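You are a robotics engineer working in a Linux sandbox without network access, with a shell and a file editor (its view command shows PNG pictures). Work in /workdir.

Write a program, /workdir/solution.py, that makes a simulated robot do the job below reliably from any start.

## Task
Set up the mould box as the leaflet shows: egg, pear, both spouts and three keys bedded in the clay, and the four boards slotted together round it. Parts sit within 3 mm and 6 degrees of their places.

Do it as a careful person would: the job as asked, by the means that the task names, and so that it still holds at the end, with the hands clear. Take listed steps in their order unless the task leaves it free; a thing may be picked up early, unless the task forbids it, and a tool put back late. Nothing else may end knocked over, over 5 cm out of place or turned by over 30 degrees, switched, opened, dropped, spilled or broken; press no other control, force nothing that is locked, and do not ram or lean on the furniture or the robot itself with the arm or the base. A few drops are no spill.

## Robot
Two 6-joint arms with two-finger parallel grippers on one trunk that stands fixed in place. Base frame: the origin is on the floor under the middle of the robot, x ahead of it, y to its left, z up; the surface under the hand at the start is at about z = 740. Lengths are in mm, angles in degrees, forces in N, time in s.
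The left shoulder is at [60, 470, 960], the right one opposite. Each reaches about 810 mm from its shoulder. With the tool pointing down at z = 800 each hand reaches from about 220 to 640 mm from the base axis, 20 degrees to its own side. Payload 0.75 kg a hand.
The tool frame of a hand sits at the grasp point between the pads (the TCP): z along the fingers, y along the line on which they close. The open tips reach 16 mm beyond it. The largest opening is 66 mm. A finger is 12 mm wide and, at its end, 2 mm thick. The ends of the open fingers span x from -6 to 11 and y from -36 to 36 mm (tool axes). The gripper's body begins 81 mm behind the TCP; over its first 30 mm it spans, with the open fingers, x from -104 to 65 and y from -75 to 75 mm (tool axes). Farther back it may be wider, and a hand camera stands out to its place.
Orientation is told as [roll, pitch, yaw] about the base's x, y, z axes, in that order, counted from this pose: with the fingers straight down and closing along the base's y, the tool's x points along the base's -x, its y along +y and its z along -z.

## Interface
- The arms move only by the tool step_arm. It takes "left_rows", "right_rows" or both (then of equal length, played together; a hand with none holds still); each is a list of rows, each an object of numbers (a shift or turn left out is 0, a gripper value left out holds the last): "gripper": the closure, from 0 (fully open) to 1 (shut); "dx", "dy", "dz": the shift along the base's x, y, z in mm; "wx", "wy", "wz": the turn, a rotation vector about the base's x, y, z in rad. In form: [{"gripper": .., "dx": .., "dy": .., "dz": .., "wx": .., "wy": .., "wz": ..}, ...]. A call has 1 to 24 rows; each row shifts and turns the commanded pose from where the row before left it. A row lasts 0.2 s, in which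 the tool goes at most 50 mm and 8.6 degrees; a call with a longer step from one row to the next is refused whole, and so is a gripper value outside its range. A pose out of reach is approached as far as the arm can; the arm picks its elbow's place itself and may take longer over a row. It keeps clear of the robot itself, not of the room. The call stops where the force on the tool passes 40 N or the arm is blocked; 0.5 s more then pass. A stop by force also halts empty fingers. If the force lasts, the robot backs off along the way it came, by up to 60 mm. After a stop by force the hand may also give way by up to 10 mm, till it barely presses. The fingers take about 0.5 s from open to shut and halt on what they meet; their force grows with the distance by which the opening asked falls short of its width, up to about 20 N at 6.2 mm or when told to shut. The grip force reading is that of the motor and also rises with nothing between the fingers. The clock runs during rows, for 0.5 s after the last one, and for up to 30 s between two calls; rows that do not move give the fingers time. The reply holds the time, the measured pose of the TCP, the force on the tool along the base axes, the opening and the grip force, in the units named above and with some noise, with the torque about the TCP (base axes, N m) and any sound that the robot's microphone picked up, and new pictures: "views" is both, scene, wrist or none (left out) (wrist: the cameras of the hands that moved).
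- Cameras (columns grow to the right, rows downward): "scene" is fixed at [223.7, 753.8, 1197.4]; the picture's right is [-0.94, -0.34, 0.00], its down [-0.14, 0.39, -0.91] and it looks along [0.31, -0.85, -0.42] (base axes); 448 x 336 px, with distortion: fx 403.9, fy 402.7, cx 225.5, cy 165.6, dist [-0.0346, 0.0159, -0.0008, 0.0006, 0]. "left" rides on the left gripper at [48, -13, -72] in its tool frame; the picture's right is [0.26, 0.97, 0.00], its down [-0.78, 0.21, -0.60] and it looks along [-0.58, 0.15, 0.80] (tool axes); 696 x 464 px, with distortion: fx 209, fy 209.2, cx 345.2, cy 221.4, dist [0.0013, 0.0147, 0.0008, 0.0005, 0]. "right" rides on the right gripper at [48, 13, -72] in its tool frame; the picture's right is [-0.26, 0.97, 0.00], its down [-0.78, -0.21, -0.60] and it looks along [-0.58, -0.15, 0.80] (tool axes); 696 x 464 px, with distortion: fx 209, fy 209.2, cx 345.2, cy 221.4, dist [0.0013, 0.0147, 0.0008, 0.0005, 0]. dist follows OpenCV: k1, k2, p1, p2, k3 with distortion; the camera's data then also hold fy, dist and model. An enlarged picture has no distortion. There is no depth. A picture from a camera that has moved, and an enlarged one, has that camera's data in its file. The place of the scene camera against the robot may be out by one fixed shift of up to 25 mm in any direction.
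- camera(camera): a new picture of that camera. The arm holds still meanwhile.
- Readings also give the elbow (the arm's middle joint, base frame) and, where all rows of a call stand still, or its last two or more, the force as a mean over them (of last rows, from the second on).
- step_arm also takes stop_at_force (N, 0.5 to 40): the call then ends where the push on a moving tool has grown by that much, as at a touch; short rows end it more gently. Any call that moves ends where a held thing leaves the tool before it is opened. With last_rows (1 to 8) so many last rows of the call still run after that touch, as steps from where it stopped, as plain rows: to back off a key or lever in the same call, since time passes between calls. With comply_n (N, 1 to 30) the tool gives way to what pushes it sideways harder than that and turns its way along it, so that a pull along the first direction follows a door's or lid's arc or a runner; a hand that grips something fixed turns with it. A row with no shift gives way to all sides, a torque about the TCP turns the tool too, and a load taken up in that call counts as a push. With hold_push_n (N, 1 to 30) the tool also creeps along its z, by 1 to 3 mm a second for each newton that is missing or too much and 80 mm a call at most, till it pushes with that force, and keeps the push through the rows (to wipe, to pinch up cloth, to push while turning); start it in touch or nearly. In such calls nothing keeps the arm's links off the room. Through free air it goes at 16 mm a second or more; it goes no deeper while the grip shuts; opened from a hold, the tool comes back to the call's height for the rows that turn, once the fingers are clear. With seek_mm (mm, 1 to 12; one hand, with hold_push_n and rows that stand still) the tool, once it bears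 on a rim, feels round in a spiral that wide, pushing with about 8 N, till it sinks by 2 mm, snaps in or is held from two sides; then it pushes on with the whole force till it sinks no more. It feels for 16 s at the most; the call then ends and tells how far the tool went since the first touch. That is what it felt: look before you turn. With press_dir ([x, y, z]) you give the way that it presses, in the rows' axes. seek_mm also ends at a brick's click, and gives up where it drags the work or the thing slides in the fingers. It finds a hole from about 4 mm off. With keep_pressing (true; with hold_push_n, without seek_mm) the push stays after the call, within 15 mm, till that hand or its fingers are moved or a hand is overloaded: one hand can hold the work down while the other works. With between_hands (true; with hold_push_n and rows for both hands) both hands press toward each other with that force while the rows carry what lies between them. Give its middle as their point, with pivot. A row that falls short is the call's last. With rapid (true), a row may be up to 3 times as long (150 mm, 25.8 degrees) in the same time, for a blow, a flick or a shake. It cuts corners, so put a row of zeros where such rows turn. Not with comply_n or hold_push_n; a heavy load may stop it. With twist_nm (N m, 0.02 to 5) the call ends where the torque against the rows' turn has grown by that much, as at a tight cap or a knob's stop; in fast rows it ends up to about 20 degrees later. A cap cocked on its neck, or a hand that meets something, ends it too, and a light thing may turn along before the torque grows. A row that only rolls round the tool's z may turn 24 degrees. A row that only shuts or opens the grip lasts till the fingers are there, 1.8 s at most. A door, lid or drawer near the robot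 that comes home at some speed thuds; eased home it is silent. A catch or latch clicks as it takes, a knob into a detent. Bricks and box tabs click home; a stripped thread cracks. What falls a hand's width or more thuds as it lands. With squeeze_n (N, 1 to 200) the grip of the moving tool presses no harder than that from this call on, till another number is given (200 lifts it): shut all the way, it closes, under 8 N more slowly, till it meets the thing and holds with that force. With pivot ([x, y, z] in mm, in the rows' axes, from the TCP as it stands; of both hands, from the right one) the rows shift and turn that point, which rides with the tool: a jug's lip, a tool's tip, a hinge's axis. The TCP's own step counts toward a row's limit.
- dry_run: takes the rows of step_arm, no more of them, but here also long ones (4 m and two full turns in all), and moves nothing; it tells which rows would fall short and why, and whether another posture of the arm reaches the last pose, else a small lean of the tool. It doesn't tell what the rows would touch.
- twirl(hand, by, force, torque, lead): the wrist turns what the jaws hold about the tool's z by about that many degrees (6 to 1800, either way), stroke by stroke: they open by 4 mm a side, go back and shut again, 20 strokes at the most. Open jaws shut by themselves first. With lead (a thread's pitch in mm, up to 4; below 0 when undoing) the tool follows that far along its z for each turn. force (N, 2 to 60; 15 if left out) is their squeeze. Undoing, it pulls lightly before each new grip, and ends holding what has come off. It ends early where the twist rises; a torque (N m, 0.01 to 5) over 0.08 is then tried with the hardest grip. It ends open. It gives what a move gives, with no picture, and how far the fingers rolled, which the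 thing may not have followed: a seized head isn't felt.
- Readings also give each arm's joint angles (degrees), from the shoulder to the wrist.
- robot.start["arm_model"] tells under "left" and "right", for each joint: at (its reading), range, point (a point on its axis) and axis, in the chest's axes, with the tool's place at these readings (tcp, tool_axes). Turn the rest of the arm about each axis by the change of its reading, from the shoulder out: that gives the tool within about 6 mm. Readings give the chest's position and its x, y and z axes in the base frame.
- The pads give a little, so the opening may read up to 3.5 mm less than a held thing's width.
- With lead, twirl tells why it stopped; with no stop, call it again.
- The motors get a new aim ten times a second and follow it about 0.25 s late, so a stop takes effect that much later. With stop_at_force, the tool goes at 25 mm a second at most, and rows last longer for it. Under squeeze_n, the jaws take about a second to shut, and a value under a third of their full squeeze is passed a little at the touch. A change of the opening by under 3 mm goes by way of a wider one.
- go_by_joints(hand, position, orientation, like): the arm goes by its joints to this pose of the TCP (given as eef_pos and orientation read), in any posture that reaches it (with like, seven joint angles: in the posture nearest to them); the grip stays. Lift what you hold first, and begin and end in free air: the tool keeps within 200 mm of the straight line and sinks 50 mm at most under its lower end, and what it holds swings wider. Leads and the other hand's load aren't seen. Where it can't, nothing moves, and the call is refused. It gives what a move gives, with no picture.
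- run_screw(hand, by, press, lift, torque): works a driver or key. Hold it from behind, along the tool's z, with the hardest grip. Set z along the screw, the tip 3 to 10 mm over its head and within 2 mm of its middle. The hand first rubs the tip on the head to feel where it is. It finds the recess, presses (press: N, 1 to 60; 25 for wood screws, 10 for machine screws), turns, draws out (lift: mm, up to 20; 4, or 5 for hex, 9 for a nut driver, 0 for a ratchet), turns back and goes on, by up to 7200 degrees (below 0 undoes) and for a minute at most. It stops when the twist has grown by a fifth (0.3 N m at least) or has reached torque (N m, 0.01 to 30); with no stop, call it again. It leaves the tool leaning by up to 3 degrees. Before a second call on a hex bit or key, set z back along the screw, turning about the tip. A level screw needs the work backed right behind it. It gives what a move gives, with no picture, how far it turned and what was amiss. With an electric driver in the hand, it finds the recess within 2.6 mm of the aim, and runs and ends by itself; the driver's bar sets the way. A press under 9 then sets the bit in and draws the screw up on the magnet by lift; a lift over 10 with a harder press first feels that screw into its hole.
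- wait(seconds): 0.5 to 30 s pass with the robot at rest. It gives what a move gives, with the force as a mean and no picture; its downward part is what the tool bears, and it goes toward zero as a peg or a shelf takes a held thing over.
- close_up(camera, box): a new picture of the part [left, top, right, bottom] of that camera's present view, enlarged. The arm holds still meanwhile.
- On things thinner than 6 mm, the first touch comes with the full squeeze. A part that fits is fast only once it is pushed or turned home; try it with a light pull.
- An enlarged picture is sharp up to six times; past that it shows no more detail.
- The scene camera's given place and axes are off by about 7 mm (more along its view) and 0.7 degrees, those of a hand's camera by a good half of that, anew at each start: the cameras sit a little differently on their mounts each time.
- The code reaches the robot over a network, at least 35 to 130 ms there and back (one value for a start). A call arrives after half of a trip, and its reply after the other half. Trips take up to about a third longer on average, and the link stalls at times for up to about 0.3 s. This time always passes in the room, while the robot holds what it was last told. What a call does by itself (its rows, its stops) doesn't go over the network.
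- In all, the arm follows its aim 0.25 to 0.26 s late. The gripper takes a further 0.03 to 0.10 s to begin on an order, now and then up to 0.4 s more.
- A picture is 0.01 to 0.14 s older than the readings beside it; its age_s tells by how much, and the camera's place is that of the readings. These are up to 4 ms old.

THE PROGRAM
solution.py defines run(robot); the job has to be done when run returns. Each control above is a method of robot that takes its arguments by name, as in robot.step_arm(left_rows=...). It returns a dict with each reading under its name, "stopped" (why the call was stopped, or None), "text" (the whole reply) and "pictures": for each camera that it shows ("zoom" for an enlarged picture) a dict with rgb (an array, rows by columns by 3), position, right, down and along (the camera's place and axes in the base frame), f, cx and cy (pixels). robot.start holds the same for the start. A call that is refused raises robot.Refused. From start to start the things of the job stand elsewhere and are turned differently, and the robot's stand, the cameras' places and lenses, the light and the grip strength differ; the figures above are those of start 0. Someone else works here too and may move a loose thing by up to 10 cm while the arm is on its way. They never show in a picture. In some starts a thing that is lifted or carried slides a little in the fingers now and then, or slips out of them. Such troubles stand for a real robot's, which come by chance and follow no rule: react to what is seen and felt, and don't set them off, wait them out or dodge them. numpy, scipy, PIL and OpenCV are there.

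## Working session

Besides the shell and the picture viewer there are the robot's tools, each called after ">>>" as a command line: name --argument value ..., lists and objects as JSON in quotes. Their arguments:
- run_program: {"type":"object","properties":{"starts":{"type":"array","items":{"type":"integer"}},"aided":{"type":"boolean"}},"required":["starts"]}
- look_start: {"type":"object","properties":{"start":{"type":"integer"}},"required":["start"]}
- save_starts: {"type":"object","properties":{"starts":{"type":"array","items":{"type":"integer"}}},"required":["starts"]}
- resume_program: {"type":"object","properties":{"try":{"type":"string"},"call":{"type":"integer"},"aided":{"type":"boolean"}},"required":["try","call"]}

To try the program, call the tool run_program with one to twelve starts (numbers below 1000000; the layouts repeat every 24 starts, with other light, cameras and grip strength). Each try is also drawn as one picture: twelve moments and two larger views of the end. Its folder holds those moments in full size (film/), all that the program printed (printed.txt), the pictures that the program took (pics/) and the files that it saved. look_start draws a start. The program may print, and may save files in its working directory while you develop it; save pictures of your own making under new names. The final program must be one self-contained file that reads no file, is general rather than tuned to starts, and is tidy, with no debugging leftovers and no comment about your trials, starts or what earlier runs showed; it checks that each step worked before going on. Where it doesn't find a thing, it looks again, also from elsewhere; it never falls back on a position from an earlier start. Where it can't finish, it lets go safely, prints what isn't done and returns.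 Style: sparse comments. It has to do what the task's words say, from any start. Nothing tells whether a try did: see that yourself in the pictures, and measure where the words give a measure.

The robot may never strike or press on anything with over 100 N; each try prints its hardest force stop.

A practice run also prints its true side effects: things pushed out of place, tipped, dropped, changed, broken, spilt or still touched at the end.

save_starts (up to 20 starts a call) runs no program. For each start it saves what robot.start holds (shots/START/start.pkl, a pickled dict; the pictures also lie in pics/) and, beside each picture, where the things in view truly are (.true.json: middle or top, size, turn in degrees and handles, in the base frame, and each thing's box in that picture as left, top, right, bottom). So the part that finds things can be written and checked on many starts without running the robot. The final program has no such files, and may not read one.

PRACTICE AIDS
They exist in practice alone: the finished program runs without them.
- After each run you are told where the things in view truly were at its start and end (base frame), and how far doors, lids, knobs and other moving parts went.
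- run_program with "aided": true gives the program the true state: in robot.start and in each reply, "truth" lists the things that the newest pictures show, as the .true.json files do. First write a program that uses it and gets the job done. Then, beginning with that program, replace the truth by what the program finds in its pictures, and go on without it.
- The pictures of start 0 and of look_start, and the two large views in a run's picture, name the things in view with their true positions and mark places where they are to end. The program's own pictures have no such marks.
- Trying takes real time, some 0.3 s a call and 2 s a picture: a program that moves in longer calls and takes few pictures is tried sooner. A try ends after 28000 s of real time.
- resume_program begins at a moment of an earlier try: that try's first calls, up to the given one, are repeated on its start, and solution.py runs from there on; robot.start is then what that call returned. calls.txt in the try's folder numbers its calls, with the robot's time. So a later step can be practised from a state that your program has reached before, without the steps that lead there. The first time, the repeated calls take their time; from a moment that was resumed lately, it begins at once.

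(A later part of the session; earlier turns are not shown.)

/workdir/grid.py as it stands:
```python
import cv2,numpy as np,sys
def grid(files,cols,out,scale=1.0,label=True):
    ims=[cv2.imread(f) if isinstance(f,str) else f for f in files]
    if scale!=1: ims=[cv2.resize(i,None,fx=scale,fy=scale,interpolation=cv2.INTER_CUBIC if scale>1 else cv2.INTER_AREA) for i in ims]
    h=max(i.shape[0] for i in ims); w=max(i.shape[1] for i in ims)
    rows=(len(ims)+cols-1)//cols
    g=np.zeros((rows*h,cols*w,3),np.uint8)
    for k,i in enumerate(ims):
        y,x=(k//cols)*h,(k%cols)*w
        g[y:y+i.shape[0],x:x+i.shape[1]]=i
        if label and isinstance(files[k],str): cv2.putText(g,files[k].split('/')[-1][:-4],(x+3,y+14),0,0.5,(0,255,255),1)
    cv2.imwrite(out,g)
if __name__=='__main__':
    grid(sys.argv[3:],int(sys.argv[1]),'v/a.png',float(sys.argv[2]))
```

>>> run_program --starts '[0,17]'

```text
start 0: the program ran to its end; ended at 139 s after 68 calls; force stops 0; side effects: none; picture: runs/016_start0/film.png
truly, at the start (base frame, mm): mould board middle [495.0, 1.0, 763.0], turned -93.0 degrees; clay egg middle [489.0, -422.0, 759.0], turned -75.0 degrees; pouring spout middle [395.0, -245.0, 774.0], turned -82.0 degrees; clay pear middle [681.0, -148.0, 757.0], turned 129.0 degrees; pouring spout middle [411.0, -354.0, 774.0], turned -82.0 degrees; mould key middle [648.0, 100.0, 753.0], turned -155.0 degrees; mould key middle [509.0, -314.0, 753.0], turned -94.0 degrees; mould key middle [346.0, -116.0, 753.0], turned -90.0 degrees; long board middle [381.0, 290.0, 788.0], turned -119.0 degrees; short board middle [421.0, 267.0, 788.0], turned -119.0 degrees; long board middle [461.0, 245.0, 788.0], turned -119.0 degrees; short board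 middle [501.0, 222.0, 788.0], turned -119.0 degrees; model rest middle [385.0, -271.0, 755.0], turned -82.0 degrees; board rack middle [441.0, 256.0, 754.0], turned -119.0 degrees; key block middle [555.0, -235.0, 748.0], turned -90.0 degrees
truly, at the end (base frame, mm): mould board middle [495.0, 1.0, 763.0], turned -93.0 degrees; clay egg middle [489.0, -422.0, 759.0], turned -75.0 degrees; pouring spout middle [395.0, -245.0, 774.0], turned -82.0 degrees; clay pear middle [681.0, -148.0, 757.0], turned 129.0 degrees; pouring spout middle [411.0, -354.0, 774.0], turned -82.0 degrees; mould key middle [648.0, 100.0, 753.0], turned -155.0 degrees; mould key middle [509.0, -314.0, 753.0], turned -94.0 degrees; mould key middle [346.0, -116.0, 753.0], turned -90.0 degrees; long board middle [381.0, 290.0, 788.0], turned -119.0 degrees; short board middle [421.0, 267.0, 788.0], turned -119.0 degrees; long board middle [461.0, 245.0, 788.0], turned -119.0 degrees; short board middle [501.0, 222.0, 788.0], turned -119.0 degrees; key block middle [555.0, -235.0, 748.0], turned -90.0 degrees; model rest middle [385.0, -271.0, 755.0], turned -82.0 degrees; board rack middle [441.0, 256.0, 754.0], turned -119.0 degrees; leaflet middle [844.0, 57.0, 873.0], turned -96.0 degrees
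55 107.6 24 cpu 17.174202385
mould [489.3   2.7 740. ] -93
rack [434.4 257.1 740. ] -119
egg [ 484.6 -418.5  764.9] 12
pear [ 674.1 -146.9  758.2] -130
spout [ 406.  -353.   775.5] 8
spout [ 390.4 -244.3  774.9] 8
key [639.3 103.4 760. ] -41
key [ 340.5 -116.   752.8] -113
key [ 500.9 -310.3  761. ] 80
long [374.3 291.  788. ] -119
short [414.4 268.4 788. ] -119
long [454.4 245.8 788. ] -119
short [494.5 223.2 788. ] -119

start 17: the program ran to its end; ended at 140 s after 65 calls; force stops 0; side effects: none; picture: runs/016_start17/film.png
truly, at the start (base frame, mm): mould board middle [597.0, -57.0, 763.0], turned -88.0 degrees; clay egg middle [433.0, -366.0, 759.0], turned -153.0 degrees; pouring spout middle [511.0, -303.0, 774.0], turned -90.0 degrees; clay pear middle [584.0, -427.0, 757.0], turned 105.0 degrees; pouring spout middle [510.0, -413.0, 774.0], turned -90.0 degrees; mould key middle [387.0, -72.0, 753.0], turned 43.0 degrees; mould key middle [361.0, -306.0, 753.0], turned 166.0 degrees; mould key middle [339.0, -156.0, 753.0], turned -112.0 degrees; long board middle [421.0, 131.0, 788.0], turned -61.0 degrees; short board middle [461.0, 153.0, 788.0], turned -61.0 degrees; long board middle [501.0, 175.0, 788.0], turned -61.0 degrees; short board middle [541.0, 198.0, 788.0], turned -61.0 degrees; model rest middle [497.0, -328.0, 755.0], turned -90.0 degrees; key block middle [605.0, -285.0, 748.0], turned -90.0 degrees; board rack middle [481.0, 164.0, 754.0], turned -61.0 degrees
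truly, at the end (base frame, mm): mould board middle [597.0, -57.0, 763.0], turned -88.0 degrees; clay egg middle [433.0, -366.0, 759.0], turned -153.0 degrees; pouring spout middle [511.0, -303.0, 774.0], turned -90.0 degrees; clay pear middle [584.0, -427.0, 757.0], turned 105.0 degrees; pouring spout middle [510.0, -413.0, 774.0], turned -90.0 degrees; mould key middle [387.0, -72.0, 753.0], turned 43.0 degrees; mould key middle [361.0, -306.0, 753.0], turned 166.0 degrees; mould key middle [339.0, -156.0, 753.0], turned -112.0 degrees; long board middle [421.0, 131.0, 788.0], turned -61.0 degrees; short board middle [461.0, 153.0, 788.0], turned -61.0 degrees; long board middle [501.0, 175.0, 788.0], turned -61.0 degrees; short board middle [541.0, 198.0, 788.0], turned -61.0 degrees; key block middle [605.0, -285.0, 748.0], turned -90.0 degrees; model rest middle [497.0, -328.0, 755.0], turned -90.0 degrees; leaflet middle [853.0, -59.0, 873.0], turned -90.0 degrees; board rack middle [481.0, 164.0, 754.0], turned -61.0 degrees
52 108.6 24 cpu 15.885172486
mould [601.7 -53.2 740. ] -88
rack [484.9 169.6 740. ] -61
egg [ 439.1 -358.7  766.5] -65
pear [ 589.1 -420.5  763.4] -165
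spout [ 517.  -299.3  776.4] 8
spout [ 516.  -407.5  778.1] 13
key [392.6 -69.2 752.6] 156
key [ 343.8 -153.5  754.3] 136
key [ 365.5 -304.6  756.4] -121
long [424.6 136.  788. ] -61
short [464.8 158.4 788. ] -61
long [505.  180.7 788. ] -61
short [545.2 203.1 788. ] -61
```

```bash
cd /workdir; cat runs/016_start0/log.txt; echo; cat runs/016_start17/log.txt | grep -v part; python3 grid.py 5 0.55 runs/016_start0/o*.jpg
```

```text
  5     8 mount left [-2.   1.3  3.  -0.1  0.   0.1]
  8    11 mount right [ 1.1  4.3 -1.5 -0.1  0.2  0.2]
 12    17 mould left 0.96 2089.33 [  27.9  -38.9    0.9    0.1   -3.  -148.9]
 14    21 mould left 0.96 2097.96 [-1.1  2.8 -0.3  0.2  0.4  0.5]
 16    24 mould left 0.96 2286.69 [ 0.4  2.2  0.4  0.2 -0.4  0.1]
 18    26 mould left 0.96 2184.23 [-0.2  0.6  0.8 -0.   0.1 -0. ]
 22    38 mould left 0.93 2096.14 [-0.9  0.2 -0.7 -0.1 -0.3 -0. ]
 26    50 mould right 0.95 2326.98 [-0.5  5.6 -4.5  0.6 -0.4 -0.6]
 28    55 mould right 0.97 2206.00 [-1.1  1.8  0.8  0.4  0.2  0. ]
 30    57 mould right 0.96 2061.87 [ 1.   1.1  0.8  0.3 -0.  -0.4]
 32    60 mould right 0.91 2180.17 [ 0.3 -0.2 -0.5 -0.1  0.1 -0. ]
 34    65 mould right 0.91 2012.79 [-0.1 -0.1  0.2  0.1  0.2 -0. ]
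 35    71 calibrated [489.3   2.7 740.   -0.   -0.  -93.1] (array([ 0. , -0.3,  0.5, -0.5,  1.3, -2.2]), array([-1.5,  0.4, -1.9, -0. , -0.5, -0. ])) (array([-0.2, -0.3,  0.4,  1.3,  0.4, -1.2]), array([-0.1,  0.1, -1.7,  0.3, -0.3, -0. ]))
 40    78 part egg 1.00 157.12 [ 484.6 -418.5  764.9] 11.72 12.81
 42    82 part pear 1.00 193.83 [ 674.1 -146.9  758.2] -130.08 18.73
 44    86 part spout 0.99 115.11 [ 406.  -353.   775.5] 8.23 0.13
 46    89 part spout 1.00 114.87 [ 390.4 -244.3  774.9] 7.80 10.56
 48    92 part key 0.91 81.10 [639.3 103.4 760. ] -41.39 88.51
 51    99 part key 1.00 61.20 [ 340.5 -116.   752.8] -113.14 89.39
 52    99 part key 0.85 85.87 [ 500.9 -310.3  761. ] 80.34 89.36
 55   108 rack 0.87 [ 434.4  257.1  741.2    0.2    0.1 -119.4]
 60   125 hover [-0.2 -1.4  0.  -0.1  0.3 -0.1] [1.3 0.3 1.5]
 61   127 press 15 [4.4 9.  4. ] [-5.2 -8.6 16.1]
 62   129 press 30 [ 8.1 14.6  3.8] [-8.  -9.9 23.2]
 63   130 drag 15 [ 4.7 12.5  3.9] [ 6.4  6.5 11.5]
 64   132 drag 30 [-2.7  9.2  4.1] [ 8.   4.7 11.7]
 65   134 drag 45 [-28.1   6.  -13.9] [6.3 4.3 5.5]
 68   139 mould right 0.96 1914.33 [ 0.4 -0.2 -1.   0.2  0.3 -0. ]

  3     4 mount left [-6.9  4.1  3.   0.2  0.1 -0.3]
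  7     7 mount right [-0.9  2.5  3.  -0.1  0.1  0.4]
 11    16 mould left 0.98 1994.79 [ 13.   41.1  -4.   -4.5   1.6 -85.9]
 13    19 mould left 0.90 2158.39 [-1.5  2.3  2.1  0.1  0.3  0.8]
 17    34 mould left 0.93 2217.25 [-2.1  0.4 -1.2 -0.1 -0.  -0. ]
 20    40 mould left 0.89 1751.54 [-0.1 -1.6 -1.1  0.  -0.3 -0.2]
 22    43 mould left 0.89 1841.11 [-0.7 -0.1  1.2 -0.2  0.2  0.1]
 25    53 mould right 0.98 2174.53 [16.2 -6.2 -9.9 -0.  -2.6 -0.4]
 27    56 mould right 0.98 2138.57 [-4.8 -0.9  3.3 -0.5  0.8  0.8]
 31    69 mould right 0.99 2186.61 [2.1 2.7 0.  0.8 0.5 0.2]
 33    72 mould right 0.94 2160.70 [-0.2 -1.   0.4 -0.5 -0.   0.1]
 35    76 mould right 0.92 2332.41 [ 1.3 -0.2 -0.   0.2 -0.2  0. ]
 37    86 calibrated [601.7 -53.2 740.    0.    0.  -88.4] (array([-0.4, -0.4,  0.8,  1.8, -2.1,  3.1]), array([-0.5,  1.4, -1. , -0.2, -0.2,  0. ])) (array([-0.1, -0.2,  0. ,  2.2, -2.1, -0.6]), array([-0.8, -0.5, -3.4,  0.3, -0.3, -0. ]))
 52   109 rack 0.82 [484.9 169.6 739.9   0.1   0.2 -60.9]
 57   126 hover [-0.2 -1.2  0.3 -0.1  0.2  0.3] [0.1 1.1 1.8]
 58   128 press 15 [7.  7.3 3.2] [-7.  -5.  12.6]
 59   130 press 30 [9.1 9.2 3. ] [-17.2 -16.3  27. ]
 60   132 drag 15 [4.9 6.7 2.9] [ 6.3  3.3 10.6]
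 61   133 drag 30 [-6.   2.9  2.8] [ 7.4  3.  11.7]
 62   135 drag 45 [-34.4   2.6 -15.2] [7.  4.7 3.3]
 65   140 mould right 0.99 2075.21 [-0.4  0.2 -0.7  0.6  0.1 -0. ]
```

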